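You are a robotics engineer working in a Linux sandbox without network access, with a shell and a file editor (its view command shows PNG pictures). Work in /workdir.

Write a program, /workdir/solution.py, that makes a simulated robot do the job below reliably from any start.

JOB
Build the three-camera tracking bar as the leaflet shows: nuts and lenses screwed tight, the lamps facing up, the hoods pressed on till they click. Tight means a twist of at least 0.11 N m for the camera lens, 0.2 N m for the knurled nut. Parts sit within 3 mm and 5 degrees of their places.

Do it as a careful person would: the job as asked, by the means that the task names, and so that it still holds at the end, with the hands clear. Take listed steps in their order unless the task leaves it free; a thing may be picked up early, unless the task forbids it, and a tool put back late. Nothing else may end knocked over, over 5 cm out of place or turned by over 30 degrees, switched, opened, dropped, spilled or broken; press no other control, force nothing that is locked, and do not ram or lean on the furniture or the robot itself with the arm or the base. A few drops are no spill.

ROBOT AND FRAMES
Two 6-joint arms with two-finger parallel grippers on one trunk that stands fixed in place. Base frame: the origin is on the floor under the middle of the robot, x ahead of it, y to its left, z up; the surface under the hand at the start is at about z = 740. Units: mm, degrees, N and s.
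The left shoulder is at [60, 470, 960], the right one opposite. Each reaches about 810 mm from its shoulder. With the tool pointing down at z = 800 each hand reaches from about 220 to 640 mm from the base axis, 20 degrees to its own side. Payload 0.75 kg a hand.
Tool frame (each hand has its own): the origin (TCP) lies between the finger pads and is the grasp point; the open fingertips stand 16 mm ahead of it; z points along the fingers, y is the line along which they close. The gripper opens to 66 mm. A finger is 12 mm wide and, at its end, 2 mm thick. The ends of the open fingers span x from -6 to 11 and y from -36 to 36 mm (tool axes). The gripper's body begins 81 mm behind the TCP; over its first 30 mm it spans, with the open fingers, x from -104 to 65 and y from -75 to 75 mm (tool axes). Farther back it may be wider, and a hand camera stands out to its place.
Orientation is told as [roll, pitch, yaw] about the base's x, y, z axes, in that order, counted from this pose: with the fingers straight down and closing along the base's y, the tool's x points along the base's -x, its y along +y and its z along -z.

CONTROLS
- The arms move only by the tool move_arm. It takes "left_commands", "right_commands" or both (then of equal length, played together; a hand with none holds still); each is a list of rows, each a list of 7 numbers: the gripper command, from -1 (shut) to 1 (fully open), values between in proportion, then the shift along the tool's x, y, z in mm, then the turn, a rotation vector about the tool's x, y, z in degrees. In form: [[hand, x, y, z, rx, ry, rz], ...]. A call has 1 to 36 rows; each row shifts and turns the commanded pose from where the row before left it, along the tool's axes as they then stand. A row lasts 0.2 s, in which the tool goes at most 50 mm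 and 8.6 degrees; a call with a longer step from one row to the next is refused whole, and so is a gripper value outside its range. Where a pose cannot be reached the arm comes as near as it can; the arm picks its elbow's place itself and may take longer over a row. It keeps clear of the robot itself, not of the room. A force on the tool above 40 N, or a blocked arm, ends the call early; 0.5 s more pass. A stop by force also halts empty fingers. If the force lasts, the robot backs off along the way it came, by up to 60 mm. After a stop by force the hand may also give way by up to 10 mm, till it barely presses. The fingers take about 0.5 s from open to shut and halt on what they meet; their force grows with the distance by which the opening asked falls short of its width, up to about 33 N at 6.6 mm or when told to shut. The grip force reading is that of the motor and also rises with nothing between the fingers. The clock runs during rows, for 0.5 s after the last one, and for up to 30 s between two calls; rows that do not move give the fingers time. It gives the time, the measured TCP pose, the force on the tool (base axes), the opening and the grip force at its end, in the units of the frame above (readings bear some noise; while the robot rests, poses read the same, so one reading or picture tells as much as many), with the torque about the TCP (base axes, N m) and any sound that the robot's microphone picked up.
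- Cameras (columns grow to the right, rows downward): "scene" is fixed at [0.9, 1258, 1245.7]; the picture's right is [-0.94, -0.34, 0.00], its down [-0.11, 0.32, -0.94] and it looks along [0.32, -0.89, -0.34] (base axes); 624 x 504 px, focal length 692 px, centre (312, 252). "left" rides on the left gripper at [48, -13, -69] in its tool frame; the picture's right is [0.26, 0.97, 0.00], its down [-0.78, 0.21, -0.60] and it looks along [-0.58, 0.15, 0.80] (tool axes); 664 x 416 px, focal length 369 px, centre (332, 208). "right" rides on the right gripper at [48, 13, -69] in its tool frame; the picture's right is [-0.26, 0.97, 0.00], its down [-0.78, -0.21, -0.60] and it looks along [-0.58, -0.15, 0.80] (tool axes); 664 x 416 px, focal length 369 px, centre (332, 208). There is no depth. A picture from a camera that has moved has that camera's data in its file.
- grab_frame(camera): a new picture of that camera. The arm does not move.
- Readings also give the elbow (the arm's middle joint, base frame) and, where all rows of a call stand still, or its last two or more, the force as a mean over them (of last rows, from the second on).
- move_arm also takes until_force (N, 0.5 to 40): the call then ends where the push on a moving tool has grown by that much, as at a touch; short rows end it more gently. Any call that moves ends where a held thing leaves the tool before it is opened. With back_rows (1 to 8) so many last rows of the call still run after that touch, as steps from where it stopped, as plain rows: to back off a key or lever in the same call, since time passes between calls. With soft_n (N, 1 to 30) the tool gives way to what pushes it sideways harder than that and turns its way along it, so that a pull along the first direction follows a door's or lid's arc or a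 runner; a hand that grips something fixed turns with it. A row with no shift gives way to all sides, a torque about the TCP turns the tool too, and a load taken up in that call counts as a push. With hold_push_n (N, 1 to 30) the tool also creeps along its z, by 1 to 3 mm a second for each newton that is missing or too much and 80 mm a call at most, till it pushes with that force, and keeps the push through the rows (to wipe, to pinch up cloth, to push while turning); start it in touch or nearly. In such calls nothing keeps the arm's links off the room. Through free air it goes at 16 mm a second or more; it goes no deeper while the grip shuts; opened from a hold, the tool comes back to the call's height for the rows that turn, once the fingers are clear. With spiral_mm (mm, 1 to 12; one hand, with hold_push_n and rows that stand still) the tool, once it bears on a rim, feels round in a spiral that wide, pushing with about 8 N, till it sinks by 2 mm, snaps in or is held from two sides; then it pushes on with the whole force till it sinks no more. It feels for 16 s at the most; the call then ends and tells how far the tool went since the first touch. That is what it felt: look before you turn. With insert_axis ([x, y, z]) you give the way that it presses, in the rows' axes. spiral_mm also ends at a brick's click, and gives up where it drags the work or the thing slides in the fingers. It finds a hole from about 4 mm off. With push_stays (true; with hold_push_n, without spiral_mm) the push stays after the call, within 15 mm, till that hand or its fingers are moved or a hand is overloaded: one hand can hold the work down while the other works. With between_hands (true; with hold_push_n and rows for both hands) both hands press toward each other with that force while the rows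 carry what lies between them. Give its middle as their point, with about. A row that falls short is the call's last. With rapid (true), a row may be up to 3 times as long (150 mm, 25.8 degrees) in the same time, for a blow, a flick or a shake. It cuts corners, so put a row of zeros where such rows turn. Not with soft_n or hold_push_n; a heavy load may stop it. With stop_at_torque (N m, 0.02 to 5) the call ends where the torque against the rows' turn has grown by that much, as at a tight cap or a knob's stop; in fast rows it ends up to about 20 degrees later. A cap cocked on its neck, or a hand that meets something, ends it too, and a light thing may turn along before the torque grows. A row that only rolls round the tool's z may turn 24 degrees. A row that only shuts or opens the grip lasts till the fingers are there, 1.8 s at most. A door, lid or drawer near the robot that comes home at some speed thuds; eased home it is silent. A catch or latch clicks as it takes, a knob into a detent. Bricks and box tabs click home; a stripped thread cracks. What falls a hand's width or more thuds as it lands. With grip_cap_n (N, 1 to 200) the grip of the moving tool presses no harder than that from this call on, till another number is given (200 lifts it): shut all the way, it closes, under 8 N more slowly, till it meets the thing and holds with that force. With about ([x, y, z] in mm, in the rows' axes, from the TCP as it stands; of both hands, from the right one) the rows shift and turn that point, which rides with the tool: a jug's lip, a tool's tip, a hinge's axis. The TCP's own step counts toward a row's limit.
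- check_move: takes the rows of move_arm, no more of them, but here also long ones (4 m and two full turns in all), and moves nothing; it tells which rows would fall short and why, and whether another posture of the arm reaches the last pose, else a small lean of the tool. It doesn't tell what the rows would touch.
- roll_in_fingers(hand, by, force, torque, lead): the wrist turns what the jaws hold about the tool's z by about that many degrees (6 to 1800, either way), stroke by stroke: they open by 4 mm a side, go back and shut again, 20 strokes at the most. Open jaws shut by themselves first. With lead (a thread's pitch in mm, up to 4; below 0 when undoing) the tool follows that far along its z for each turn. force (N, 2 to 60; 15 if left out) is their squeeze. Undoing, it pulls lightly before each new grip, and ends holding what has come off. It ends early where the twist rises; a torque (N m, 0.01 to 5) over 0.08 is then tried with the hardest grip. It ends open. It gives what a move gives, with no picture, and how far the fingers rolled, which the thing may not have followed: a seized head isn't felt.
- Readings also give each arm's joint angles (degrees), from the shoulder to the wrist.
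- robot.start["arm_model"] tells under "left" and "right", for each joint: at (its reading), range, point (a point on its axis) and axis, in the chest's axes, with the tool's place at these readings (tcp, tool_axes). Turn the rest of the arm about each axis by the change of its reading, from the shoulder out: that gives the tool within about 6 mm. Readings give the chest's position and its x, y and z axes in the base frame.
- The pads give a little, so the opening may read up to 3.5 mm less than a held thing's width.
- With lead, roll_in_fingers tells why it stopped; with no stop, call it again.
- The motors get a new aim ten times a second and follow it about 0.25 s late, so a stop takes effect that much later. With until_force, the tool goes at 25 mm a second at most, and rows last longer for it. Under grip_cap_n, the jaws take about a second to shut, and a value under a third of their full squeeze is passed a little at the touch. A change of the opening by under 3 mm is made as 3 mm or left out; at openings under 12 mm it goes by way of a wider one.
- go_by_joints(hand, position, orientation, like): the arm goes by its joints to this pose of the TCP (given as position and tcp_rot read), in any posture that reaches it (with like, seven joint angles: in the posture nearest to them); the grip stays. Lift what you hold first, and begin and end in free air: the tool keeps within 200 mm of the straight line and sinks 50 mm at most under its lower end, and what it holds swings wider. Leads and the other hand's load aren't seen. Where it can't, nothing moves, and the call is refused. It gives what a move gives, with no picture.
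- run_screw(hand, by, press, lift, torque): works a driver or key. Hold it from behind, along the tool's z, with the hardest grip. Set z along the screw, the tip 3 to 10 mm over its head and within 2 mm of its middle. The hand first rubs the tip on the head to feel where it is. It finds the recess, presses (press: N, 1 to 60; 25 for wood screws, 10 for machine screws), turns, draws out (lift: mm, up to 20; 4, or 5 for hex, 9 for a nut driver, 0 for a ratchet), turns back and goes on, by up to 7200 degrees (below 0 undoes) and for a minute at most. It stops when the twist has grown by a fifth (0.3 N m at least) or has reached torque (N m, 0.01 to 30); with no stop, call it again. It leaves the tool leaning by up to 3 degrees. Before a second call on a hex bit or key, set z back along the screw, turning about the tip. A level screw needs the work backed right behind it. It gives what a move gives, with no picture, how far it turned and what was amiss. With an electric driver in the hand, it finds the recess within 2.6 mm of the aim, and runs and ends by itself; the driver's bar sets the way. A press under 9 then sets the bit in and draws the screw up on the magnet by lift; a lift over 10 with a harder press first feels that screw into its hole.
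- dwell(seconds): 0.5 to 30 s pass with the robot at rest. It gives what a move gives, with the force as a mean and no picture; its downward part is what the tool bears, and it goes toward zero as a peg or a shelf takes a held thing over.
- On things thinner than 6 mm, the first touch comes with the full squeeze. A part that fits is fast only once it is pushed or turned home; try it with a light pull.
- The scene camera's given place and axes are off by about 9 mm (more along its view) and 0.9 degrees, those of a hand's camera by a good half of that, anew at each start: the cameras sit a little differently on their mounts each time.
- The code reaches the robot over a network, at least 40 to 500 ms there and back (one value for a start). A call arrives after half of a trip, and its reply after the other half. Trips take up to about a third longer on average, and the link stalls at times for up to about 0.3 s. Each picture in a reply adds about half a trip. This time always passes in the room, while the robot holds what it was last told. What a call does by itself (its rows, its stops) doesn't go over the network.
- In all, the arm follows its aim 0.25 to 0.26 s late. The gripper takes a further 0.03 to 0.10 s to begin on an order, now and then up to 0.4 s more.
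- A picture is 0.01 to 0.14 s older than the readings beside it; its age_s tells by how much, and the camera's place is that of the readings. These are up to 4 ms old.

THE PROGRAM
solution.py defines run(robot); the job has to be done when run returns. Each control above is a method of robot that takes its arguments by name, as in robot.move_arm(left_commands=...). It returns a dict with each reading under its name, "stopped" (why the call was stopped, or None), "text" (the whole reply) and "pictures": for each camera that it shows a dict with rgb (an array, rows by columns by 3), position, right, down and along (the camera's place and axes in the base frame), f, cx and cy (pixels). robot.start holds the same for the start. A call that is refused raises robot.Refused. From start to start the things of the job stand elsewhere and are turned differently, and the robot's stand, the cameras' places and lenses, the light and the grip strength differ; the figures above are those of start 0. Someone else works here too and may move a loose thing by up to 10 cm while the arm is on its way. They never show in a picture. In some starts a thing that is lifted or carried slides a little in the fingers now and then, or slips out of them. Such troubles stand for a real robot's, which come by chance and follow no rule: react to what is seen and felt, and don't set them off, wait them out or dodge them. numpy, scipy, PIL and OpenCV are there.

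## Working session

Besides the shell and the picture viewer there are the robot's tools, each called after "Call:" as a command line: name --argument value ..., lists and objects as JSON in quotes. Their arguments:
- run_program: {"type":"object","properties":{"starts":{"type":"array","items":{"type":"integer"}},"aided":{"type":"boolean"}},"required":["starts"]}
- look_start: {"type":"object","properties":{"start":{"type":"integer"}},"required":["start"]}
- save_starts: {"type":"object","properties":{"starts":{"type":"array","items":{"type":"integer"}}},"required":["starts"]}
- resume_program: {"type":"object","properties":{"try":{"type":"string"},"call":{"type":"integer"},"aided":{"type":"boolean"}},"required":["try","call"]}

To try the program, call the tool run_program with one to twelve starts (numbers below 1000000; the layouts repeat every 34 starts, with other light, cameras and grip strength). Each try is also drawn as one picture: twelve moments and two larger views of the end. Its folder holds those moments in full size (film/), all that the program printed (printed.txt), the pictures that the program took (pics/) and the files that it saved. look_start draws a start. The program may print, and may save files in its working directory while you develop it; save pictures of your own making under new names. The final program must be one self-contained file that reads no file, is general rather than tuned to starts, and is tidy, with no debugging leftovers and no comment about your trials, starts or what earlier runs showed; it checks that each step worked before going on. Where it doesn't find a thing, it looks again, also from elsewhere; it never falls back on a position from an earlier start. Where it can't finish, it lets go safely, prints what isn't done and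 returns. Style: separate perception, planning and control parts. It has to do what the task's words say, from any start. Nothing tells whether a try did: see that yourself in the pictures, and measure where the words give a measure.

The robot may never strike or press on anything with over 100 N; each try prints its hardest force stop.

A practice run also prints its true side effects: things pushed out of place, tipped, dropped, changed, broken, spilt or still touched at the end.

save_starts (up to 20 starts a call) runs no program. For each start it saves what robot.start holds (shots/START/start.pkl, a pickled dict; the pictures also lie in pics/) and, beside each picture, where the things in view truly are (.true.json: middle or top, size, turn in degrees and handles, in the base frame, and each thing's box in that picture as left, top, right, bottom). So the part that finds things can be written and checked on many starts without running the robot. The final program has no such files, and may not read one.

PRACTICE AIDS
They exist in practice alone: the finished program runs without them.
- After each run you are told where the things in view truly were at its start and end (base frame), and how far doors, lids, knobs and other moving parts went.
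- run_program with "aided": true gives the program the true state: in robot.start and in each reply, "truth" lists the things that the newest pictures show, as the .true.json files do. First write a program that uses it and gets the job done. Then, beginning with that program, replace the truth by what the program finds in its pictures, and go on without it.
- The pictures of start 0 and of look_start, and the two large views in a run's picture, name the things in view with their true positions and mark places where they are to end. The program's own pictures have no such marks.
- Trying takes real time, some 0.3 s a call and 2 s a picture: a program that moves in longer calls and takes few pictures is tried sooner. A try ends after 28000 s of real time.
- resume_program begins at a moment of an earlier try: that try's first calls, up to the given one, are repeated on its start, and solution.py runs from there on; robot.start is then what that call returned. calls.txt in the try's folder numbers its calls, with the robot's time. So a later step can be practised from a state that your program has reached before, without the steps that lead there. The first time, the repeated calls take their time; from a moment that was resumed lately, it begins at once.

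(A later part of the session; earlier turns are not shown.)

```bash
cd /workdir && cat src/g_plan.py
```

```text
from f_world import *
# ======================================================================================
# Planning: the leaflet's steps
# ======================================================================================


class Slot:
    """The place of one part on the bar.

    Heights are those of the part's foot over the chassis's: at approach it is clear of everything, at
    entry it meets its counterpart, at landing (or up to slack higher) it rests under a light push, and
    at seat it is home.
    A part that has to be screwed or pressed home is gripped for it with the TCP at the height grip.
    A threaded one takes so many turns and needs that twist.
    """

    def __init__(self, kind, x, approach, entry, landing, seat, slack=2.8, grip=None, turns=0.0, twist=0.0):
        self.kind, self.x, self.grip, self.turns, self.twist = kind, x, grip, turns, twist
        self.approach, self.entry, self.landing, self.seat, self.slack = approach, entry, landing, seat, slack
        self.turned = 0.0            # how many turns a part has been screwed on

    def pose(self, bar, height=0.0):
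        return bar.pose @ shift(self.x, 0, height)

    def tool(self, bar, held, rotation, height):
        """The tool's pose, turned about as given, that has the held part over the slot at this height."""
        goal, period = self.pose(bar, height), self.kind.period
        part = goal[:3, :3].T @ rotation @ held[:3, :3]
        part = turn_between(part[:, 2], Z) @ part
        if period:
            part = turn_about(Z, round(heading(part[:, 0]) / period) * period)
        return goal @ frame(part) @ inverse(held)

    def height_of(self, bar, part):
        return (inverse(self.pose(bar)) @ part.pose)[2, 3]

    def holds(self, bar, part):
        """Whether the part has gone in as far as a push takes it."""
        pose, period = inverse(self.pose(bar)) @ part.pose, self.kind.period
        askew = max(angle_between(pose[:3, 2], Z), abs(wrap(heading(pose[:3, 0]), period)) if period else 0)
        aside, high = np.linalg.norm(pose[:2, 3]), pose[2, 3] - self.landing
        if part.kind is not self.kind:
            return False
        if self.turned:
            return aside < 8 and askew < 20
        return aside < 2.8 and askew < (1.2 if part.kind.long else 5) and high < self.slack


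def leaflet():
    """The slots of each step, in the order of building."""
    return [[Slot(CAMERA, x, 40, 19.7, 11, 11) for x in STATIONS],
            [Slot(COVER, 0, 78, 30, 11, 11)],
            [Slot(NUT, x, 80, 60, 51, 44, slack=4.5, grip=66, turns=6.3, twist=0.2) for x in STUDS],
            [Slot(LENS, x, 68, 48, 44, 41, grip=69, turns=3.1, twist=0.11) for x in STATIONS],
            [Slot(RING, x, 95, 75, 45.5, 44, slack=3.5) for x in STATIONS],
            [Slot(HOOD, x, 92, 54, 46, 44, grip=75) for x in STATIONS]]


# ======================================================================================
# Planning: grasps, places, routes and views
# ======================================================================================

FULL_OPENING = 66.0
PAD_MIDDLE = 3.5                     # along the tool's x
MAX_STRETCH = 585.0                  # of the arm, from shoulder to wrist
BACK, BACK_SLOPE = 690.0, 0.4        # the leaflet and its carton stand behind this, leaning back
TRUNK = Box((364, 1400), 0, 820)     # the robot keeps its hands out of this
STAND_OFF = 45.0                     # how far the hand stays back to look at a thing
FRONT = 362.0                        # from here on, if not before, the table bears a part
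UPRIGHT_SPAN = 581.0                 # how far from the shoulder the hand can stand upright over the bar
LEANS = (0, 10, 20, 30, 40, 50)
RIGHTING_LEANS = ((-30, 45), (-40, 45), (-20, 45), (45, -30), (45, -40), (45, -20))

# What the long things are dragged by: measures for the fingers, and the pose at the +x end.
POCKET = Kind("pocket", 0, None, None, 41.7, 19.7, 12.5, period=180), frame(turn_about(Z, 90), (160, 0, 0))
WEB = Kind("web", 0, None, None, 30.5, 42, 24, period=180), frame(turn_about(Z, 90), (190, 0, 0))
COVER_END = Kind("cover end", 0, None, None, 57.8, 44, 24, period=180), shift(x=190)


def finger_spheres(opening):
    """Spheres (x, y, z, radius) in the tool frame that stand for the fingers."""
    tips, roots = FINGER_HULLS[0].reshape(2, 4, 3)
    rings = [tips + part * (roots - tips) for part in (0, 0.1, 0.2, 0.35, 0.5, 0.7, 1)]
    points = np.vstack(rings + [(ring + np.roll(ring, 1, 0))[1::2] / 2 for ring in rings] + [FINGER_HULLS[1]])
    points = np.vstack([(points + opening / 2 * Y) * (1, side, 1) for side in (-1, 1)])
    return np.c_[points, np.zeros(len(points))]


def hand_spheres(arm, opening):
    body = itertools.product(np.linspace(-96, 57, 9), np.linspace(-67, 67, 8), (-89, -125), (12,))
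    camera = np.r_[carry(arm.calibration.mount, -8 * Z), 20]
    return np.vstack([finger_spheres(opening), list(body), camera, (0, 0, -170, 60), (0, 0, -230, 60)])


def part_spheres(part, held):
    points = part.shape.points[::2]
    return np.c_[carry(held, points), np.zeros(len(points))]


def view_pose(arm, target, distance, yaw, lean):
    """The tool's pose from which the hand camera sees the target between the fingers."""
    rotation = hand_axes(yaw, lean)
    way = rotation @ unit((-0.33, 0.08 * arm.sign, 0.94))
    return frame(rotation, target - distance * way - rotation @ arm.calibration.mount[:3, 3])


def rest_pose(arm):
    return frame(hand_axes(0), (330, 450 * arm.sign, 930))


def bearing(arm, place):
    return heading(place - arm.chain.shoulder)


def span(arm, places):
    return np.linalg.norm(places[..., :2] - arm.chain.shoulder[:2], axis=-1)


def strain(arm, tool):
    """A cost for poses near the end of the arm's reach, or with the wrist turned far round."""
    away = abs(wrap(heading(tool[:3, 1]) - 90 - bearing(arm, tool[:3, 3])))
    return 0.5 * max(0.0, arm.chain.stretch(tool) - 555) + 0.05 * away


class Grasp:
    """A way to take a thing by a handle (a small part is its own). held is the thing's pose in the tool frame.

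    With twist, the fingers meet it askew by that angle, which is good enough for dragging it.
    """

    def __init__(self, arm, thing, handle, yaw, lean, twist=0.0):
        self.arm, self.thing, self.lean, self.twist, self.width = arm, thing, lean, twist, handle.kind.width
        self.opening = FULL_OPENING if twist else min(FULL_OPENING, self.width + 15)
        rotation, kind = hand_axes(yaw + twist, lean), handle.kind
        height = kind.width if handle.lying else kind.height
        self.tip = max(3.5, height / 2 - 10) if handle.lying else kind.tip
        position = handle.middle - rotation @ (PAD_MIDDLE, 0, 17.2 - min(9, (height - self.tip) / 2))
        position[2] = handle.middle[2] - height / 2 + self.tip - (FINGER_HULLS[0][:2] @ rotation.T)[:, 2].min()
        self.origin, self.planned = thing.at(thing.levelled()), frame(rotation, position)
        self.held = inverse(self.planned) @ self.origin.pose
        self.cost = 0.6 * abs(lean) + 2 * abs(twist) + strain(arm, self.planned)

    def tool(self):
        """The tool's pose for the thing as last seen."""
        return self.thing.levelled() @ inverse(self.held)

    def held_from(self, tool):
        """The thing's pose in the tool frame once the fingers have closed on it at this pose."""
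        return shift(y=(inverse(self.tool()) @ tool)[1, 3]) @ inverse(tool) @ self.thing.levelled()


class Move:
    """A grasp, and the tool's pose at the end: the thing is carried there, perhaps into a slot, or dragged."""

    def __init__(self, grasp, tool, slot=None, drags=False):
        self.grasp, self.tool, self.slot, self.drags = grasp, tool, slot, drags


def resting_tool(part, held, rotation, spot):
    """The tool's pose, turned as given, at which the held part touches the table over the spot."""
    pose = frame(rotation) @ held
    lowest = min(carry(pose, body.corners())[:, 2].min() for body, _ in part.shape.solids)
    middle = part.at(pose).middle
    return frame(rotation, (spot[0] - middle[0], spot[1] - middle[1], TABLE - min(lowest, pose[2, 3])))


class Planner:
    """Chooses how to take things, where to put them, and the ways between. It moves nothing."""

    def __init__(self, world, arms):
        self.world, self.arms = world, arms
        self.views, self.failed = [], []

    # Room and reach

    @property
    def front(self):
        return min(FRONT, self.world.nearest_x)

    def room(self, tool, spheres, but=None, back=BACK):
        """The least gap between the spheres and everything around. Finger tips may come near the table."""
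        points, radii = carry(tool, spheres[:, :3]), spheres[:, 3]
        heights, back = points[:, 2] - TABLE, max(back, tool[0, 3] + 35)
        gaps = [heights + 8 * (radii == 0), (back + BACK_SLOPE * heights - points[:, 0]) * 0.93, TRUNK.distance(points)]
        gaps += [thing.distance(points) for thing in self.world.things
                 if (but is None or thing is not but.original) and thing.distance(tool[None, :3, 3])[0] < 260]
        return (np.min(gaps, axis=0) - radii).min()

    def possible(self, arm, tool, spheres, but=None, margin=4.0):
        return (arm.chain.stretch(tool) <= MAX_STRETCH and self.room(tool, spheres, but) >= margin
                and all(arm.posture(tool @ shift(z=-back)) is not None for back in (0, STAND_OFF)))

    def lifted(self, arm, tool, spheres, height):
        """The pose above this one that has all spheres that high, drawn in if the arm is too short for it."""
        lowest = (carry(tool, spheres[:, :3])[:, 2] - spheres[:, 3]).min()
        tool = moved(tool, max(0.0, TABLE + height - lowest) * Z)
        return moved(tool, -max(0.0, arm.chain.stretch(tool) - MAX_STRETCH - 10) * level(bearing(arm, tool[:3, 3])))

    def route(self, arm, goal, joints, spheres, but=None):
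        """The lowest free way to a goal, as postures: over the start, perhaps a detour, and over the goal."""
        options, back = [], max(arm.pose[0, 3], goal[0, 3]) + 35
        for detour in ([], [arm.posture(rest_pose(arm))]):
            for height in (100, 130) if self.world.missing() else (50, 75, 100, 130):
                postures = [arm.joints_for(self.lifted(arm, arm.pose, spheres, height), arm.joints), *detour,
                            arm.joints_for(self.lifted(arm, goal, spheres, height), joints)]
                room = np.inf
                for a, b in zip(postures, postures[1:]):
                    weighted = np.abs(b - a) @ (600, 600, 400, 250, 250, 130)
                    for posture in np.linspace(a, b, 2 + int(weighted / 25)):
                        tool = arm.calibration.tool(posture)
                        lowest = carry(tool, spheres[:, :3])[:, 2].min() - TABLE
                        room = min(room, lowest, self.room(tool, spheres, but, max(BACK, back)))
                if room > 17:
                    return postures
                options.append((room, postures))
        return max(options, key=lambda option: option[0])[1]

    # Grasps

    def grasps(self, part, leans=LEANS, twists=(0,), arms=None, facing=None):
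        """The best free grasp for each arm and lean, cheapest first."""
        if part.lying:
            yaws = heading(part.pose[:3, 2]) + np.array([0, 180])
        else:
            yaws = heading(part.pose[:3, 0]) + np.arange(0, 360, part.kind.period or 15)
            twists = twists if part.kind.period == 90 else (0,)
        found = []
        for arm, lean in itertools.product(arms or self.arms, leans):
            if span(arm, part.middle) < MAX_STRETCH + 10 + WRIST_TO_TCP * np.sin(np.radians(abs(lean))):
                found += self.first_free([Grasp(arm, part, part, yaw, lean, twist) for twist in twists
                                          for yaw in (yaws if facing is None else [facing(lean)])])
        return sorted(found, key=lambda grasp: grasp.cost)

    def doubt(self, grasp):
        """A cost for grasps like those that have failed lately."""
        return 30 * sum(old.arm is grasp.arm and old.thing.kind is grasp.thing.kind
                        and np.abs(step_of(inverse(old.planned) @ grasp.planned) / np.repeat([60, 0.16], 3)).max() < 1
                        for old in self.failed)

    def first_free(self, grasps):
        for grasp in grasps:
            grasp.cost += self.doubt(grasp)
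        for margin in (9.0, 4.0):
            for grasp in sorted(grasps, key=lambda grasp: grasp.cost):
                if self.possible(grasp.arm, grasp.planned, hand_spheres(grasp.arm, grasp.opening), grasp.thing, margin):
                    grasp.cost += 3 * (9 - margin)
                    return [grasp]
        return []

    # Moves of one part

    def fitting(self, part, slot):
        """Takes an upright part straight to its slot."""
        bar = self.world.bar
        if part.tilt > 45:
            return None
        for grasp in self.grasps(part, (20, 30) if part.kind.long else LEANS[:3]):
            arm, spheres = grasp.arm, hand_spheres(grasp.arm, grasp.opening)
            yaws = [-90 * arm.sign] if part.kind.long else range(-180, 180, part.kind.period or 15)
            tools = [slot.tool(bar, grasp.held, hand_axes(yaw, grasp.lean), slot.landing) for yaw in yaws]
            for tool in sorted(tools, key=lambda tool: strain(arm, tool) + 0.1 * abs(wrap(heading(tool[:3, 1]) - 90))):
                if (self.possible(arm, tool, spheres[spheres[:, 2] < 8], part, 3.0)
                        and arm.chain.stretch(moved(tool, (slot.approach - slot.landing) * Z)) < MAX_STRETCH + 10):
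                    return Move(grasp, tool, slot)
        return None

    def righting_ways(self, part):
        """To stand a lying part up, the hand leans one way to take it and the other way to set it down."""
        top, ways = heading(part.pose[:3, 2]), []
        for before, after in RIGHTING_LEANS if part.lying else ():
            for grasp in self.grasps(part, (before,), facing=lambda lean: top + 180 * (lean > 0)):
                grasp.cost += 2.0 * abs(75 - abs(after - before)) - 0.6 * abs(before) + 20 * (before > 0)
                ways.append((grasp, after))
        return ways

    def moving(self, part, server, **wishes):
        """Sets a part down elsewhere: upright if that can be done, else resting as it does now."""
        return (self.best_move(part, self.righting_ways(part), server, **wishes)
                or self.best_move(part, [(grasp, grasp.lean) for grasp in self.grasps(part)], server, **wishes)
                or self.pulling(part))

    def pulling(self, part):
        """Drags a part that can't be taken squarely a little way toward the arm."""
        for grasp in self.grasps(part, twists=(-40, -28, -15, 15, 28, 40, 90)):
            for length, away in itertools.product((60, 40, 25), (0, 30, -30, 60, -60)):
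                goal = moved(grasp.origin.pose, -length * level(bearing(grasp.arm, part.middle) + away))
                if self.can_drag(grasp, goal) and all(self.is_free(twin, 6) for twin in self.sweep(part, goal)[1:]):
                    return Move(grasp, goal @ inverse(grasp.held), drags=True)
        return None

    def best_move(self, part, ways, server, then=None, keep_off=(), aside=False):
        """The cheapest of the ways (a grasp and the lean at the end) to a free spot that suits the arm server.

        then tells whether the part would stand well there; aside prefers spots away from the middle.
        """
        spots = np.array([(x, y, TABLE + 8) for x in np.arange(self.front, 620, 15)
                          for y in range(-460, 461, 20)])
        others = [thing for thing in self.world.things if thing is not part.original] + list(keep_off)
        gaps = np.min([thing.distance(spots) for thing in others], axis=0) - part.radius
        reach = span(server, spots)
        ways_gone = np.linalg.norm(spots - part.middle, axis=1)
        costs = (1.2 * np.maximum(0, 45 - gaps) + 0.6 * np.maximum(0, reach - 550) + 0.3 * np.maximum(0, 330 - reach)
                 + 0.04 * ways_gone
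                 + 0.3 * aside * np.maximum(0, 320 - np.abs(spots[:, 1])))
        options = []
        for grasp, lean in ways:
            near = span(grasp.arm, spots) < MAX_STRETCH - 5 + WRIST_TO_TCP * np.sin(np.radians(abs(lean)))
            cost = costs + grasp.cost + 0.4 * np.maximum(0, span(grasp.arm, spots) - 3.3 * abs(lean) - 555)
            options += [(cost[i], grasp, lean, spots[i]) for i in np.flatnonzero(near & (gaps > 8) & (ways_gone > 60 * aside))]
        fallback = None
        for _, grasp, lean, spot in sorted(options, key=lambda option: option[0])[:120]:
            for tool in itertools.islice(self.set_downs(grasp, lean, spot), 9 if part.lying else 2):
                result = part.at(part.at(tool @ grasp.held).levelled())
                if self.righting_ways(result) if result.lying else then is None or then(result):
                    return Move(grasp, tool)
                if fallback is None and (result.lying != part.lying or np.linalg.norm(spot - part.middle) > 60):
                    fallback = Move(grasp, tool)
        return fallback

    def set_downs(self, grasp, lean, spot):
        arm, spheres = grasp.arm, hand_spheres(grasp.arm, grasp.opening)
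        tools = [resting_tool(grasp.thing, grasp.held, hand_axes(yaw, lean), spot) for yaw in range(0, 360, 20)]
        for tool in sorted(tools, key=lambda tool: strain(arm, tool)):
            if self.possible(arm, tool, spheres, grasp.thing, 8.0):
                yield tool

    def stowing(self, grasp, held):
        """The tool's pose that puts a held part back down, as near as may be to where it came from."""
        part, origin = grasp.thing, grasp.origin
        spots = origin.middle + np.array([(x, y, 0) for x in range(-120, 121, 20) for y in range(-200, 201, 20)])
        spheres = hand_spheres(grasp.arm, grasp.opening)
        for spot in sorted(spots, key=lambda spot: np.linalg.norm(spot - origin.middle)):
            tool = resting_tool(part, held, origin.pose[:3, :3] @ grasp.held[:3, :3].T, spot)
            if (spot[0] > self.front - 5 and self.is_free(part.at(tool @ held), 12)
                    and self.possible(grasp.arm, tool, spheres, part)):
                return tool
        return origin.pose @ inverse(held)

    def is_free(self, part, margin):
        points = carry(part.pose, part.shape.points)
        return all(thing.distance(points).min() > margin for thing in self.world.things if thing is not part.original)

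    def server(self, slot):
        """The arm that can stand upright over a slot."""
        return min(self.arms, key=lambda arm: span(arm, slot.pose(self.world.bar)[:3, 3]))

    def fetching(self, slots):
        """The next move toward filling one of the slots, the hardest first."""
        parts = self.world.loose(slots[0].kind)
        if parts[0].kind is COVER:
            return self.fitting(parts[0], slots[0]) or self.dragging(parts[0], self.cover_goal(parts[0], slots[0]))
        slot = max(slots, key=lambda slot: abs(slot.x) / 100 + min(span(self.server(slot), part.middle) for part in parts))
        parts.sort(key=lambda part: span(self.server(slot), part.middle))
        for part in parts:
            move = self.fitting(part, slot)
            if move:
                return move
        for part in parts:
            move = self.moving(part, self.server(slot), then=lambda result: self.fitting(result, slot))
            if move:
                return move
        return self.clearing(self.neighbours(parts[0]), parts[:1])

    def neighbours(self, thing):
        gaps = {part: thing.distance(part.middle[None])[0] for part in self.world.parts
                if not part.kind.long and part is not thing}
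        return [part for part in sorted(gaps, key=gaps.get) if gaps[part] < 120]

    def clearing(self, parts, keep_off):
        """A move that takes one of these parts away from those things."""
        for part in parts:
            move = self.moving(part, self.arms[0 if part.middle[1] > 0 else 1], keep_off=keep_off, aside=True)
            if move:
                return move
        return None

    # Dragging the long things

    def sweep(self, thing, goal):
        """The thing at poses along its straight way to the goal."""
        count = 2 + int(np.linalg.norm(goal[:3, 3] - thing.pose[:3, 3]) / 25)
        return [thing.at(between(thing.pose, goal, part)) for part in np.linspace(0, 1, count)]

    def in_the_way(self, thing, goal):
        sweep, found = self.sweep(thing, goal), []
        for part in self.world.parts:
            gaps = [twin.distance(np.r_[part.middle[:2], TABLE + 8][None])[0] - part.radius for twin in sweep]
            if not part.kind.long and min(gaps) < min(14, gaps[0] - 1):
                found.append(part)
        return found

    def bar_goal(self):
        """Where the bar has to go, or None if it may stay.

        One arm or the other must stand upright over each slot, and parts pass from arm to arm in front of it.
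        """
        def suits(pose, spare):
            places = carry(pose, np.outer(STATIONS + STUDS, X))
            return (np.min([span(arm, places) for arm in self.arms], axis=0).max() < UPRIGHT_SPAN - spare
                    and pose[0, 3] > self.front + 65 + spare and abs(pose[0, 0]) < 0.15)

        bar = self.world.bar
        if suits(bar.pose, 0):
            return None
        goals = [on_table(x, y, 90 * np.sign(bar.pose[1, 0])) for x in range(377, 440, 10) for y in (-120, -40, 40, 120)]
        return min((goal for goal in goals if suits(goal, 8)), key=lambda goal: self.effort(bar, goal))

    def effort(self, thing, goal):
        return np.linalg.norm(goal[:3, 3] - thing.pose[:3, 3]) + 150 * len(self.in_the_way(thing, goal))

    def cover_goal(self, cover, slot):
        """The nearest place behind the bar from which the cover can be fitted."""
        goals = [on_table(self.world.bar.pose[0, 3] + x, y, 90 * np.sign(cover.pose[1, 0]))
                 for x in range(90, 171, 20) for y in range(-240, 241, 20)]
        goals = [goal for goal in goals if min(span(arm, goal[:3, 3]) for arm in self.arms) < MAX_STRETCH + 50]
        goals.sort(key=lambda goal: self.effort(cover, goal))
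        return next((goal for goal in goals if self.fitting(cover.at(goal), slot)), goals[0])

    def can_drag(self, grasp, goal):
        spheres = hand_spheres(grasp.arm, grasp.opening)
        return all(self.possible(grasp.arm, twin.pose @ inverse(grasp.held), spheres, grasp.thing)
                   for twin in self.sweep(grasp.thing, goal))

    def dragging(self, thing, goal):
        """Clears the way of a long thing, or if it is clear, drags it all or half of the way.

        It swings round as it is dragged, so it is taken by the end that has farther to go.
        """
        blockers = self.in_the_way(thing, goal)
        kind, offset = WEB if thing.kind is COVER else COVER_END if self.world.fitted_count(COVER) else POCKET
        grasps = []
        for end, arm, facing, lean in itertools.product((0, 180), self.arms, (0, 180), LEANS):
            handle, there = (pose @ frame(turn_about(Z, end)) @ offset for pose in (thing.levelled(), goal))
            grasps.append(Grasp(arm, thing, Thing(kind, handle), heading(handle[:3, 0]) + facing, lean))
            grasps[-1].cost += self.doubt(grasps[-1]) - 3 * np.linalg.norm((there - handle)[:2, 3])
        for share in () if blockers else (1.0, 0.5):
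            end = between(thing.pose, moved(goal, (thing.pose[2, 3] - TABLE) * Z), share)
            for grasp in sorted(grasps, key=lambda grasp: grasp.cost):
                if self.can_drag(grasp, end):
                    return Move(grasp, end @ inverse(grasp.held), drags=True)
        return self.clearing(blockers or self.neighbours(thing), self.sweep(thing, goal))

    # Views

    def calibration_view(self, arm, middle, number):
        """One of a few unlike views of the chassis, leaning out as far as it takes to reach it."""
        aside, distance, yaw, lean = ((60, 380, -10, 5), (90, 230, -45, 0), (130, 200, 15, 0), (110, 300, -20, -15),
                                      (40, 400, -50, 30))[number]
        for extra in range(0, 45, 3):
            tool = view_pose(arm, middle + arm.sign * (aside + extra) * Y, distance, arm.sign * yaw, lean + extra)
            if self.possible(arm, tool, hand_spheres(arm, FULL_OPENING), margin=20):
                return tool
        return None

    def watching_view(self, arm):
        """A view of the arm's own half of the bar, out of the way of the other hand over its middle."""
        target = self.world.bar.pose[:3, 3] + (0, 90 * arm.sign, 35)
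        for yaw, lean in itertools.product((40, 25, 55), (20, 30, 10)):
            tool = view_pose(arm, target, 230, -arm.sign * yaw, lean)
            if self.possible(arm, tool, hand_spheres(arm, FULL_OPENING), margin=15):
                break
        return tool

    def list_views(self, arm, picture):
        """Lists where this arm can look from and which cells it then sees, given one of its pictures."""
        for x, y, away, lean in itertools.product((320, 430, 540, 660), (-30, 120, 270, 410, 540), (-30, 30), (-15, 5, 25)):
            target = np.array([x, arm.sign * y, TABLE + 10])
            tool = view_pose(arm, target, 300, bearing(arm, target) + away, lean)
            if tool[0, 3] < 560 and arm.chain.stretch(tool) < MAX_STRETCH and arm.posture(tool) is not None:
                self.views.append((arm, tool, self.world.in_view(picture, tool @ arm.calibration.mount)))

    def best_view(self, weights):
        """The arm and pose that show most of the cells that weigh most. A view just taken counts less."""
        def worth(view):
            arm, tool, cells = view
            way = np.linalg.norm(tool[:3, 3] - arm.pose[:3, 3])
            return weights[cells].sum() * (0.3 if way < 30 else 1 / (1 + way / 2000))
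        return max((view for view in self.views if not view[0].load), key=worth)[:2]
```

```bash
cd /workdir && cat src/h_arm.py
```

```text
from g_plan import *
# ======================================================================================
# Control: the arms
# ======================================================================================

ROW_SHIFT, ROW_TURN, ROW_ROLL, ROWS_PER_CALL = 46.0, 8.0, 23.9, 36
FRICTION_BAND = np.radians([0.33, 0.62, 0.36, 0.08, 0.03, 0.1])       # how far each joint trails its aim
STIFFNESS = np.degrees([1200, 3600, 3300, 1200, 1200, 500])           # of each joint, N mm per radian
FULL_GRIP = 200
SHOULDER = 1                 # of the joints
SIDEWAYS = [0, 1, 5]         # of a six-vector: what leaves the height and the tilt alone


class Setback(Exception):
    """A step did not go as planned; the job looks again and tries anew."""


def eased(length):
    """Fractions of a way that takes length rows at full speed, with a gentle start and end."""
    count = max(2, int(np.ceil(length)) + 3)
    speeds = np.minimum(np.minimum(np.arange(count) + 1.0, np.arange(count, 0, -1) - 0.5) / 2.5, 1.0)
    return np.cumsum(speeds) / speeds.sum()


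def rows_between(a, b, speed=ROW_SHIFT, swing=ROW_TURN):
    step = step_of(inverse(a) @ b)
    return max(np.linalg.norm(step[:3]) / speed, np.degrees(np.linalg.norm(step[3:])) / swing)


class Arm:
    """One arm with its hand and camera. Poses are true poses: the calibration is applied here.

    A joint only moves once its aim leads it by more than its friction band, so every move is
    planned as a path of joint angles, one for each row, and each joint's aim is put ahead by that band.
    """

    def __init__(self, rig, side):
        start = rig.robot.start
        self.rig, self.side, self.sign = rig, side, 1 if side == "left" else -1
        self.chain = Chain(start["arm_model"][side], frame(np.transpose(start["chest axes"]), start["chest position"]))
        self.read(start)
        mount = inverse(self.chain.pose(self.joints)) @ camera_pose(start["pictures"][side])
        self.calibration = Calibration(self.chain, mount)
        self.aim, self.grip = self.joints, FULL_OPENING
        self.load, self.held = None, None        # the part carried, and its pose in the tool frame

    def read(self, reply):
        told = frame(orientation(*reply[self.side + "_tcp_rot"]), reply[self.side + "_position"])
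        self.joints = self.chain.nearest(told, self.chain.angles(reply[self.side + "_joint angles"]))
        self.opening = reply[self.side + "_opening"]
        self.twist = -told[:3, 2] @ reply[self.side + "_moment"]

    @property
    def pose(self):
        return self.calibration.tool(self.joints)

    @property
    def other(self):
        return self.rig.arms[self.sign > 0]

    @property
    def focus(self):
        """The point of the tool frame that has to be exact: the foot of the part carried, else the TCP."""
        return self.held[:3, 3] if self.load else np.zeros(3)

    @property
    def jacobian(self):
        """How the joints move the focus and turn the tool."""
        pose, jacobian = self.chain.pose_and_jacobian(self.joints + self.calibration.offsets)
        jacobian[:3] += np.cross(jacobian[3:].T, pose[:3, :3] @ self.focus).T
        return jacobian

    def gap(self, goal):
        """The shift of the focus and the turn, in the base's axes, that take the tool to a pose."""
        now = self.pose
        return np.r_[carry(goal, self.focus) - carry(now, self.focus), rotvec_of(goal[:3, :3] @ now[:3, :3].T)]

    def posture(self, pose):
        joints = self.chain.posture(pose)
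        return None if joints is None else joints - self.calibration.offsets

    def joints_for(self, pose, near):
        return self.chain.nearest(pose, near + self.calibration.offsets) - self.calibration.offsets

    def look(self):
        shot = self.rig.robot.grab_frame(camera=self.side)["pictures"][self.side]
        self.joints = self.chain.nearest(camera_pose(shot) @ inverse(self.calibration.given_mount), self.joints)
        hulls = [hull for arm in self.rig.arms for hull in finger_hulls(arm.pose, arm.opening)]
        return Picture(shot, self.pose @ self.calibration.mount, hulls + [carry(self.other.pose, HAND_HULL)])

    # Paths and rows

    def line(self, joints, goal, speed=ROW_SHIFT, swing=ROW_TURN):
        path, start = [joints], self.calibration.tool(joints)
        for part in eased(rows_between(start, goal, speed, swing)):
            path.append(self.joints_for(between(start, goal, part), path[-1]))
        return path[1:]

    def arc(self, start, goal):
        marks = [self.chain.pose(joints) for joints in np.linspace(start, goal, 9)]
        length = 8 * max(rows_between(a, b) for a, b in zip(marks, marks[1:]))
        return [start + part * (goal - start) for part in eased(length)]

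    def aims(self, path):
        """The aims that draw the joints along a path against their friction."""
        lead, passed, aims = np.clip(self.aim - self.joints, -FRICTION_BAND, FRICTION_BAND), self.joints, []
        for joints in path:
            moves = np.abs(joints - passed) > np.radians(0.03)
            lead = np.where(moves, np.sign(joints - passed) * FRICTION_BAND, lead)
            passed = np.where(moves, joints, passed)
            aims.append(joints + lead)
        return aims

    def play(self, aims, **options):
        steps, before = [], self.chain.pose(self.aim)
        for aim in aims:
            pose = self.chain.pose(aim)
            marks = [between(before, pose, part) for part in np.linspace(0, 1, int(rows_between(before, pose, 49, 8.5)) + 2)]
            steps += [step_of(inverse(a) @ b) for a, b in zip(marks, marks[1:])]
            before = pose
        stopped = self.send([(*step[:3], *np.degrees(step[3:])) for step in steps], aims[-1], **options)
        if stopped:
            raise Setback(stopped)

    def send(self, steps, aim, **options):
        """Sends the steps that lead to this aim, and returns why they were stopped, if they were."""
        rows = np.c_[np.full(len(steps), 2 * self.grip / FULL_OPENING - 1), steps].tolist()
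        for first in range(0, len(rows), ROWS_PER_CALL):
            stopped = self.rig.move(**{self.side + "_commands": rows[first:first + ROWS_PER_CALL]}, **options)
            if stopped:
                self.aim = self.joints
                return stopped
        self.aim = aim
        return None

    def follow(self, path, free=True):
        """Goes along a path. In free air no joint then is farther from its aim than its band."""
        self.play(self.aims(path + path[-1:]))
        if free:
            self.aim = self.joints + np.clip(self.aim - self.joints, -FRICTION_BAND, FRICTION_BAND)

    # Moves

    def glide(self, goal, speed=ROW_SHIFT, swing=ROW_TURN, free=True):
        self.follow(self.line(self.joints, goal, speed, swing), free)

    def wrist_step(self, x, y, yaw):
        """The turn of the wrist's joints that shifts the tool sideways and turns it about the vertical."""
        return np.r_[np.zeros(3), np.linalg.lstsq(self.jacobian[SIDEWAYS, 3:], (x, y, yaw), rcond=None)[0]]

    def settle(self, goal, within=0.5, tries=5):
        """Brings the tool to a nearby pose. The big joints move in jerks, so the wrist does the last bit."""
        for _ in range(tries):
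            gap, jacobian = self.gap(goal), self.jacobian
            step = self.wrist_step(*gap[SIDEWAYS])
            left = gap - jacobian @ step
            if abs(left[2]) > 2.5 or np.linalg.norm(left[3:]) > np.radians(1.1):
                step = self.joints_for(goal, self.joints) - self.joints
            elif np.linalg.norm(gap[:2]) < within and abs(gap[5]) < np.radians(0.7 * within):
                return
            length = rows_between(self.pose, self.calibration.tool(self.joints + 0.85 * step), 5, 2) - 1
            self.follow([self.joints + 0.85 * part * step for part in eased(length)])

    def sink(self, goal, stride, force):
        """Lowers the tool to a pose under it by the shoulder alone, while the wrist keeps it over that pose.

        It stops where it is held up with about that force. True if it has got there.
        """
        heights = [np.inf] * 3
        for _ in range(30):
            gap, jacobian = self.gap(goal), self.jacobian
            lever, lead = -jacobian[2, SHOULDER], self.aim[SHOULDER] - self.joints[SHOULDER]
            push = max(0.0, lead - FRICTION_BAND[SHOULDER]) * STIFFNESS[SHOULDER] / lever
            if gap[2] > -1.2 or push > force or heights[-3] + gap[2] < 0.7:
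                break
            heights.append(-gap[2])
            step = np.eye(6)[SHOULDER] * min(stride if push < 2 else 3, max(2, 0.5 - gap[2])) / lever
            step += self.wrist_step(*(gap - jacobian @ step * (0.7 if push < 2 else 0.3))[SIDEWAYS])
            aim = self.joints + step + np.sign(step) * FRICTION_BAND - push * jacobian[2] / STIFFNESS
            self.ease_to(aim, 3 + int(stride / 5))
        return self.gap(goal)[2] > -2.2

    def haul(self, goal):
        """Drags what the fingers hold to a pose, and pulls harder for as long as it lags."""
        self.glide(goal, speed=12, swing=1.5, free=False)
        for _ in range(4):
            lag = self.gap(goal)[:3] * (1, 1, 0)
            if np.linalg.norm(lag) < 3:
                return
            step = self.joints_for(moved(self.pose, unit(lag) * min(12, np.linalg.norm(lag))), self.joints) - self.joints
            self.ease_to(self.aim + 0.9 * step, 5)

    def ease_to(self, aim, rows):
        self.play([self.aim + part * (aim - self.aim) for part in np.arange(1, rows + 1) / rows])

    def pressing_aim(self, force):
        """The aim at which the tool, held up where it is, pushes straight down with that force."""
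        torques = -force * self.jacobian[2]
        return self.joints + torques / STIFFNESS + FRICTION_BAND * np.clip(torques / (60 * force), -1, 1)

    def press(self, force):
        self.ease_to(self.pressing_aim(force), 5)

    def wiggle(self, goal, force, radius, lever):
        """Presses and feels round the place over a pose for a hole, turning to and fro by as much at that lever."""
        aim = self.pressing_aim(force) + self.wrist_step(*self.gap(goal)[SIDEWAYS].clip(-3, 3))
        angles = np.linspace(0, 4 * np.pi, 17)
        sizes = radius * np.minimum(1, np.minimum(angles, angles[::-1]) / 1.5)
        self.play([aim + size * self.wrist_step(np.cos(angle), np.sin(angle), np.sin(2.5 * angle) / lever)
                   for angle, size in zip(angles, sizes)])

    def relax(self):
        """Takes the push off the tool."""
        self.play([(self.aim + self.joints) / 2, self.joints])

    @property
    def roll(self):
        """The last joint's angle in degrees, counted the way that screws in."""
        return self.chain.handedness * np.degrees(self.joints[5])

    def roll_to(self, angle, rate=ROW_ROLL, **options):
        """Turns the last joint to this roll. True if it was stopped."""
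        by = angle - self.chain.handedness * np.degrees(self.aim[5])
        count = int(abs(by) / rate) + 1
        steps = [(0, 0, 0, 0, 0, by / count)] * count + [(0,) * 6]
        return bool(self.send(steps, np.r_[self.aim[:5], self.chain.handedness * np.radians(angle)], **options))

    def open_to(self, opening):
        self.grip = min(opening, FULL_OPENING)
        self.play([self.aim] * 3)

    def close(self, force=FULL_GRIP):
        self.grip = 0.0
        self.play([self.aim] * 5, grip_cap_n=force)


class Rig:
    """The robot with both of its arms, and whether its microphone has heard a part click home."""

    def __init__(self, robot):
        self.robot, self.clicked = robot, False
        self.arms = Arm(self, "left"), Arm(self, "right")

    def move(self, **arguments):
        try:
            reply = self.robot.move_arm(**arguments)
        except self.robot.Refused as refusal:
            raise Setback(f"a move was refused: {refusal}") from refusal
        for arm in self.arms:
            arm.read(reply)
        self.clicked |= any(line.startswith("heard") and ("snap" in line or "click" in line)
                            for line in reply["text"].splitlines())
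        return reply["stopped"] or next((name for name in reply if "out of reach" in name), None)
```

```bash
cd /workdir && cat src/i_skills.py src/j_job.py
```

```text
from h_arm import *
# ======================================================================================
# Control: handling the parts, checked by sight and touch
# ======================================================================================

STROKE = 160.0           # of the wrist, either way, when screwing


class Skills:
    def __init__(self, rig, world, planner):
        self.rig, self.world, self.planner = rig, world, planner
        self.grasp = None            # of the part that is carried

    # Seeing

    @property
    def holder(self):
        return next((arm for arm in self.rig.arms if arm.load), None)

    def look(self, arm, *needed):
        """Brings the world up to date from a picture, which has to show the needed things."""
        self.check_load()
        picture, holder = arm.look(), self.holder
        load = holder and holder.load
        if load:
            load.pose = holder.pose @ holder.held
            if holder is arm or load in needed:
                self.measure_load(holder, picture, 0.6 if holder is arm else 3)
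        self.world.notice(picture, load)
        for thing in needed:
            if not (thing.fresh and thing in self.world.things):
                if thing in self.world.things and thing is not load:
                    self.world.lose(thing)
                raise Setback(f"the {thing.kind.name} is not seen where it should be")

    def measure_load(self, arm, picture, play):
        """Finds how the part sits in the fingers, in which it may have slid or swung; play is the doubt across them."""
        part, tool, fits = arm.load, arm.pose, []
        hiders = self.world.in_front(picture, part)
        for mm, degrees, slide in ((2.5, 5, 0), (6, 15, 10)):
            fits.append(sight(picture, part.shape, part.pose, spread((mm, play, mm), (1, degrees, 1)),
                              tool[:3, :3], slide, hiders))
            if fits[-1].support > 0.85:
                break
        fit = max(fits, key=lambda fit: fit.support)
        part.fresh = fit.support > GOOD_SUPPORT
        if part.fresh:
            part.pose, arm.held = fit.pose, inverse(tool) @ fit.pose

    def check_load(self):
        arm = self.holder
        if arm and arm.opening < self.grasp.width - 8:
            part, arm.load = arm.load, None
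            self.world.lose(part.at(arm.pose @ arm.held))
            self.world.may_lie.add(part.kind)
            raise Setback(f"the {part.kind.name} has slipped out of the fingers")

    # Getting about

    def travel(self, arm, goal):
        self.park(arm.other)
        self.go(arm, goal)

    def park(self, arm):
        if np.linalg.norm(arm.pose[:3, 3] - rest_pose(arm)[:3, 3]) > 40:
            self.go(arm, rest_pose(arm))

    def go(self, arm, goal):
        joints = arm.posture(goal)
        if joints is None:
            raise Setback("a pose is out of reach")
        spheres = hand_spheres(arm, arm.opening if arm.load else max(arm.grip, arm.opening))
        if arm.load:
            spheres = np.vstack([spheres, part_spheres(arm.load, arm.held)])
        postures = self.planner.route(arm, goal, joints, spheres, arm.load)
        path = arm.line(arm.joints, arm.calibration.tool(postures[0])) if (postures[0] != arm.joints).any() else []
        for start, end in zip(postures, postures[1:]):
            path += arm.arc(start, end)
        if rows_between(arm.calibration.tool(path[-1]), goal) > 0.02:
            path += arm.line(path[-1], goal, speed=25)
        arm.follow(path)
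        self.check_load()

    def view(self, arm, tool):
        arm.grip = FULL_OPENING
        self.travel(arm, tool)
        self.look(arm)

    # Taking and leaving

    def take(self, grasp):
        """Closes the fingers on a thing, and returns its pose in the tool frame."""
        arm, planned, name = grasp.arm, grasp.planned, grasp.thing.kind.name
        arm.grip = min(FULL_OPENING, grasp.opening + 10)
        self.travel(arm, planned @ shift(z=-STAND_OFF))
        self.look(arm, grasp.thing)
        tool = grasp.tool()
        if (rows_between(planned, tool, 20, 15) > 1 or arm.chain.stretch(tool) > MAX_STRETCH + 10
                or self.planner.room(tool, hand_spheres(arm, grasp.opening), grasp.thing) < 1):
            raise Setback(f"the {name} lies otherwise than planned for")
        arm.grip = grasp.opening
        over = moved(tool, max(0.0, 6.5 - grasp.tip) * Z)
        path = arm.line(arm.joints, tool @ shift(z=8 - STAND_OFF), speed=10)
        arm.follow(path + arm.line(path[-1], over, speed=10))
        arm.settle(over, 1.2, 4)
        arm.sink(tool, 3, 2)
        held = grasp.held_from(arm.pose)
        arm.close()
        if not -5 < arm.opening - grasp.width < 3 + abs(grasp.twist) / 2:
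            self.let_go(arm)
            raise Setback(f"the fingers did not close on the {name} as they should")
        return held

    def make(self, move):
        grasp, arm = move.grasp, move.grasp.arm
        held = self.take(grasp)
        if move.drags:
            return self.drag(arm, grasp.thing, held, move.tool @ grasp.held)
        arm.load, arm.held, self.grasp = grasp.thing, held, grasp
        arm.glide(moved(arm.pose, 30 * Z), speed=15)
        if move.slot:
            return self.insert(arm, move.slot, move.tool[:3, :3])
        return self.put_down(arm, move.tool)

    def let_go(self, arm):
        arm.relax()
        arm.open_to(max(arm.opening + 16, 46))
        if arm.load:
            arm.load.pose, arm.load = arm.pose @ arm.held, None
        arm.glide(arm.pose @ shift(z=-STAND_OFF), speed=20)

    def put_down(self, arm, tool):
        """Sets the part on the table under this pose, where a light push also lays it flat."""
        part = arm.load
        spot = part.at(tool @ arm.held).middle
        self.travel(arm, moved(tool, 25 * Z))
        self.look(arm)
        tool = resting_tool(part, arm.held, tool[:3, :3], spot)
        if not self.planner.is_free(part.at(tool @ arm.held), 3):
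            raise Setback(f"the place for the {part.kind.name} is not free")
        arm.glide(tool, speed=5, free=False)
        arm.press(3)
        self.let_go(arm)
        part.pose = part.settled()
        self.look(arm)

    def drag(self, arm, thing, held, goal):
        arm.haul(goal @ inverse(held))
        thing.pose = arm.pose @ held
        self.let_go(arm)
        self.look(arm)

    # Fitting

    def insert(self, arm, slot, rotation):
        """Brings the part over its slot by sight, lowers it in, and lets go once it is seen to be in.

        The cover hides the chassis from the hand that holds it, so the other hand watches.
        """
        part, bar, watcher = arm.load, self.world.bar, arm

        def tool(height):
            return slot.tool(bar, arm.held, rotation, height)

        if part.kind.long:
            watcher = arm.other
            self.go(watcher, self.planner.watching_view(watcher))
            self.look(watcher, bar)
        self.go(arm, tool(slot.approach))
        for _ in range(4):
            self.align(arm, watcher, slot, tool)
            self.lower(arm, slot, tool)
            self.look(watcher, bar, part)
            if slot.holds(bar, part):
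                self.let_go(arm)
                return self.look(watcher, bar, part)
            arm.relax()
            arm.glide(moved(arm.pose, max(8, slot.entry + 14 - slot.height_of(bar, part)) * Z), speed=6)
        raise Setback(f"the {part.kind.name} does not go in")

    def align(self, arm, watcher, slot, tool):
        """Brings the part to a little over its entry, till a picture shows it there."""
        part, bar = arm.load, self.world.bar
        spheres = hand_spheres(arm, self.grasp.opening)
        for attempt in range(4):
            self.look(watcher, bar, part)
            goal = tool(slot.entry + 7)
            if arm.posture(goal) is None or self.planner.room(tool(slot.landing), spheres[spheres[:, 2] < 8], part) < 0:
                raise Setback(f"the {part.kind.name} sits too askew in the fingers")
            gap = np.abs(carry(goal @ arm.held, part.shape.points) - carry(part.pose, part.shape.points)).max(0)
            if attempt and gap[:2].max() < 1.5 and gap[2] < 5:
                return
            arm.settle(goal, 0.8)

    def lower(self, arm, slot, tool):
        """Lowers the part, in short strides past its entry and then to its landing, and wiggles it if it is held up."""
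        for height, stride in ((max(slot.entry - 4, slot.landing), 3), (slot.landing, 10)):
            radii = [1.5, 2.5]
            while not arm.sink(tool(height), stride, 4):
                if not radii:
                    return
                arm.wiggle(tool(height), 3, radii.pop(0), 200 if arm.load.kind.long else 40)
        arm.press(4)

    def fasten(self, part, slot):
        """Screws or presses home a part that rests in its slot, with the hand upright over it."""
        arm, bar = self.planner.server(slot), self.world.bar
        over = slot.pose(bar, slot.grip + 35)[:3, 3]
        arm.grip = min(FULL_OPENING, part.kind.width + 20)
        self.travel(arm, frame(hand_axes(bearing(arm, over)), over))
        self.look(arm, bar, part)
        if not slot.holds(bar, part):
            raise Setback(f"the {part.kind.name} does not rest in its place")
        arm.glide(self.upright_over(arm, part, slot, 0 if slot.turns else PAD_MIDDLE), speed=8)
        if slot.turns:
            self.screw(arm, part, slot)
        else:
            self.click(arm, part, slot)
        self.let_go(arm)
        part.pose = moved(part.pose, (slot.seat - slot.height_of(bar, part)) * Z)
        self.look(arm, bar, part)
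        if slot.height_of(bar, part) > slot.seat + 3:
            raise Setback(f"the {part.kind.name} is not home")

    def upright_over(self, arm, part, slot, pad):
        """The tool's pose, upright and rolled as it is now, with the part's axis at that x between the pads."""
        rotation = turn_between(arm.pose[:3, 2], -Z) @ arm.pose[:3, :3]
        return frame(rotation, (*part.middle[:2], TABLE + slot.grip)) @ shift(x=-pad)

    def grip_upright(self, arm, part, slot, pad, force):
        """Closes the fingers on a part in its slot."""
        arm.settle(self.upright_over(arm, part, slot, pad), 0.8, 3)
        arm.close(force)
        if abs(arm.opening - part.kind.width + 1) > 3:
            raise Setback(f"the fingers did not close on the {part.kind.name} as they should")

    def click(self, arm, part, slot):
        self.grip_upright(arm, part, slot, PAD_MIDDLE, FULL_GRIP)
        for force in (8, 15, 21, 27, 32):
            if not self.rig.clicked:
                arm.press(force)
        if not self.rig.clicked:
            raise Setback(f"the {part.kind.name} did not click")

    def screw(self, arm, part, slot):
        """Runs the part down in light strokes till it binds, then tightens it.

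        The wrist's own friction changes with its angle, so the tightening is first gone through with the hand open.
        """
        opening, friction, bound = arm.grip, None, False
        for stroke in range(int(2 * slot.turns) + 8):
            arm.roll_to(-STROKE)
            if bound and friction is None:
                friction = np.array(list(self.twists(arm)))
                arm.roll_to(-STROKE)
            if (bound or stroke % 3 == 0) and not (self.world.confirm(arm.look(), part) and part.fresh):
                raise Setback(f"the {part.kind.name} is not seen on the bar")
            self.grip_upright(arm, part, slot, *((PAD_MIDDLE, FULL_GRIP) if bound else (1.5, 20)))
            arm.press(3)
            if bound:
                twist = self.tighten(arm, slot, friction)
                bound = twist > 0.5 * slot.twist + 0.03
            else:
                twist = 0.0
                bound = arm.roll_to(STROKE, 16, stop_at_torque=0.12) or slot.turned > slot.turns
            slot.turned += (arm.roll + STROKE) / 360
            if twist > 1.2 * slot.twist:
                if slot.turned > 0.75 * slot.turns:
                    return
                self.undo(arm, part, slot, opening)
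                raise Setback(f"the {part.kind.name} got tight too soon")
            arm.relax()
            arm.open_to(opening)
        raise Setback(f"the {part.kind.name} does not get tight")

    def undo(self, arm, part, slot, opening):
        """Backs a part off its thread again."""
        for _ in range(int(slot.turned * 180 / STROKE + 1.2)):
            arm.relax()
            arm.open_to(opening)
            arm.roll_to(STROKE)
            self.grip_upright(arm, part, slot, PAD_MIDDLE, FULL_GRIP)
            arm.roll_to(-STROKE, 16)
        slot.turned = 0.0

    def twists(self, arm):
        """Rolls on from the start of a stroke in small steps, and gives the twist after each."""
        for angle in range(4, 37, 4):
            if arm.roll_to(angle - STROKE):
                return
            yield arm.twist

    def tighten(self, arm, slot, friction):
        """Turns on till the twist is well over what is asked or the grip gives. Returns the twist reached."""
        width, twists = arm.opening, [0.0, 0.0, 0.0]
        for twist, idle in zip(self.twists(arm), friction):
            twists.append(twist - idle)
            if np.mean(twists[-3:]) > 1.4 * slot.twist + 0.04 or arm.opening < width - 2:
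                break
        return np.convolve(twists, np.ones(3) / 3, "valid").max()

    def recover(self, arm):
        """Gets a hand clear after a setback. A part that it carries stays in it."""
        if arm.load:
            self.check_load()
            arm.relax()
        elif arm.grip == 0:
            self.let_go(arm)
from i_skills import *
# ======================================================================================
# The job
# ======================================================================================

PATIENCE = 30            # views without finding anything new
MOVES_PER_SLOT = 24


class Stuck(Exception):
    """The job can't be finished."""


class Job:
    def __init__(self, robot):
        self.rig, self.world = Rig(robot), World()
        self.planner = Planner(self.world, self.rig.arms)
        self.skills = Skills(self.rig, self.world, self.planner)
        self.steps, self.views_left = leaflet(), PATIENCE

    def calibrate(self):
        """Learns each arm's errors from its finger tips and from unlike views of the chassis."""
        calibrations, kept = [arm.calibration for arm in self.rig.arms], []
        middle, place = None, 0
        for arm in self.rig.arms:
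            calibration = arm.calibration
            for number in range(15):
                if number >= 5 and len(calibration.sightings) >= 4:
                    break
                guess = np.array([490, (0, 180, -180)[number % 3], TABLE + 10])
                tool = self.planner.calibration_view(arm, guess if middle is None else middle,
                                                     number % 5 if calibration.sightings else 4 * (number % 2))
                if tool is None:
                    continue
                self.skills.travel(arm, tool)
                picture = arm.look()
                if len(calibration.finger_fits) < 3:
                    calibration.finger_fits += filter(None, [find_fingers(picture, calibration.given_mount, arm.opening)])
                    calibrate([calibration])
                    picture.free = ~picture.placed(arm.pose @ calibration.mount).covered(finger_hulls(arm.pose, arm.opening), 5)
                fit = find_chassis(picture)
                if fit and fit.count > 250:
                    seen = (picture.pose @ fit.pose)[:3, 3] + 10 * Z
                    place += bool(calibration.sightings and np.linalg.norm(seen - middle) > 30)
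                    calibration.sightings.append((arm.joints, fit, place))
                    calibrate([calibration])
                    middle = (arm.pose @ calibration.mount @ fit.pose)[:3, 3] + 10 * Z
                kept.append((calibration, arm.joints, picture))
            if not (calibration.sightings and calibration.finger_fits):
                raise Stuck(f"the {arm.side} camera finds no chassis")
            self.planner.list_views(arm, picture)
        calibrate(calibrations)
        for calibration, joints, picture in kept:
            self.world.notice(picture.placed(calibration.tool(joints) @ calibration.mount))

    def build(self):
        for slots in self.steps:
            self.world.open_slots, moves = [slot for slot in slots if slot not in self.world.fitted], 0
            while self.world.open_slots:
                try:
                    moves += self.advance(self.world.open_slots)
                except Setback as setback:
                    moves += 1
                    print(f"Trying anew: {setback}.")
                    self.recover()
                if moves > MOVES_PER_SLOT * (len(slots) + 1):
                    raise Stuck("too many tries")

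    def recover(self):
        for arm in self.rig.arms:
            try:
                self.skills.recover(arm)
            except Setback as setback:
                print(f"While getting the {arm.side} hand clear: {setback}.")

    def advance(self, slots):
        """Does the next thing that the state of the table calls for. Returns the number of moves made."""
        world, planner, skills, kind = self.world, self.planner, self.skills, slots[0].kind
        bar, holder = world.bar, skills.holder
        placed = [(part, slot) for slot in slots for part in world.loose(kind)
                  if bar.pose is not None and slot.holds(bar, part)]
        if holder and bar.pose is not None:
            skills.put_down(holder, planner.stowing(skills.grasp, holder.held))
        elif placed and not placed[0][1].grip:
            self.record(*placed[0])
        elif placed and planner.bar_goal() is None:
            skills.fasten(*placed[0])
            self.record(*placed[0])
        elif world.missing() and self.views_left:
            self.search()
            return 0
        elif bar.pose is None or not world.loose(kind):
            raise Stuck(f"no {'chassis' if bar.pose is None else kind.name} is found")
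        elif (goal := planner.bar_goal()) is not None:
            self.make(planner.dragging(bar, goal))
        else:
            self.make(planner.fetching(slots))
        self.views_left = PATIENCE
        return 1

    def search(self):
        known = len(self.world.things)
        self.views_left -= 1
        self.skills.view(*self.planner.best_view(self.world.unsearched))
        if len(self.world.things) > known:
            self.views_left = max(self.views_left, PATIENCE // 2)

    def record(self, part, slot):
        self.world.fit(part, slot)
        self.rig.clicked, self.planner.failed = False, []

    def make(self, move):
        if move is None:
            raise Stuck("no part can be taken as the things lie")
        self.planner.failed.append(move.grasp)
        self.skills.make(move)
        self.planner.failed.pop()

    def finish(self):
        """Leaves nothing in the hands, takes them away, and tells what isn't done."""
        for arm in self.rig.arms:
            try:
                if arm.load:
                    self.skills.put_down(arm, self.planner.stowing(self.skills.grasp, arm.held))
                self.skills.park(arm)
            except Setback as setback:
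                print(f"While taking the {arm.side} hand away: {setback}.")
        left = [slot.kind.name for slots in self.steps for slot in slots if slot not in self.world.fitted]
        print("Not fitted: " + ", ".join(left) + "." if left else "The tracking bar is built.")


def run(robot):
    job = Job(robot)
    try:
        job.calibrate()
        job.build()
    except (Stuck, Setback) as reason:
        print(f"Giving up: {reason}.")
        job.recover()
    job.finish()
```

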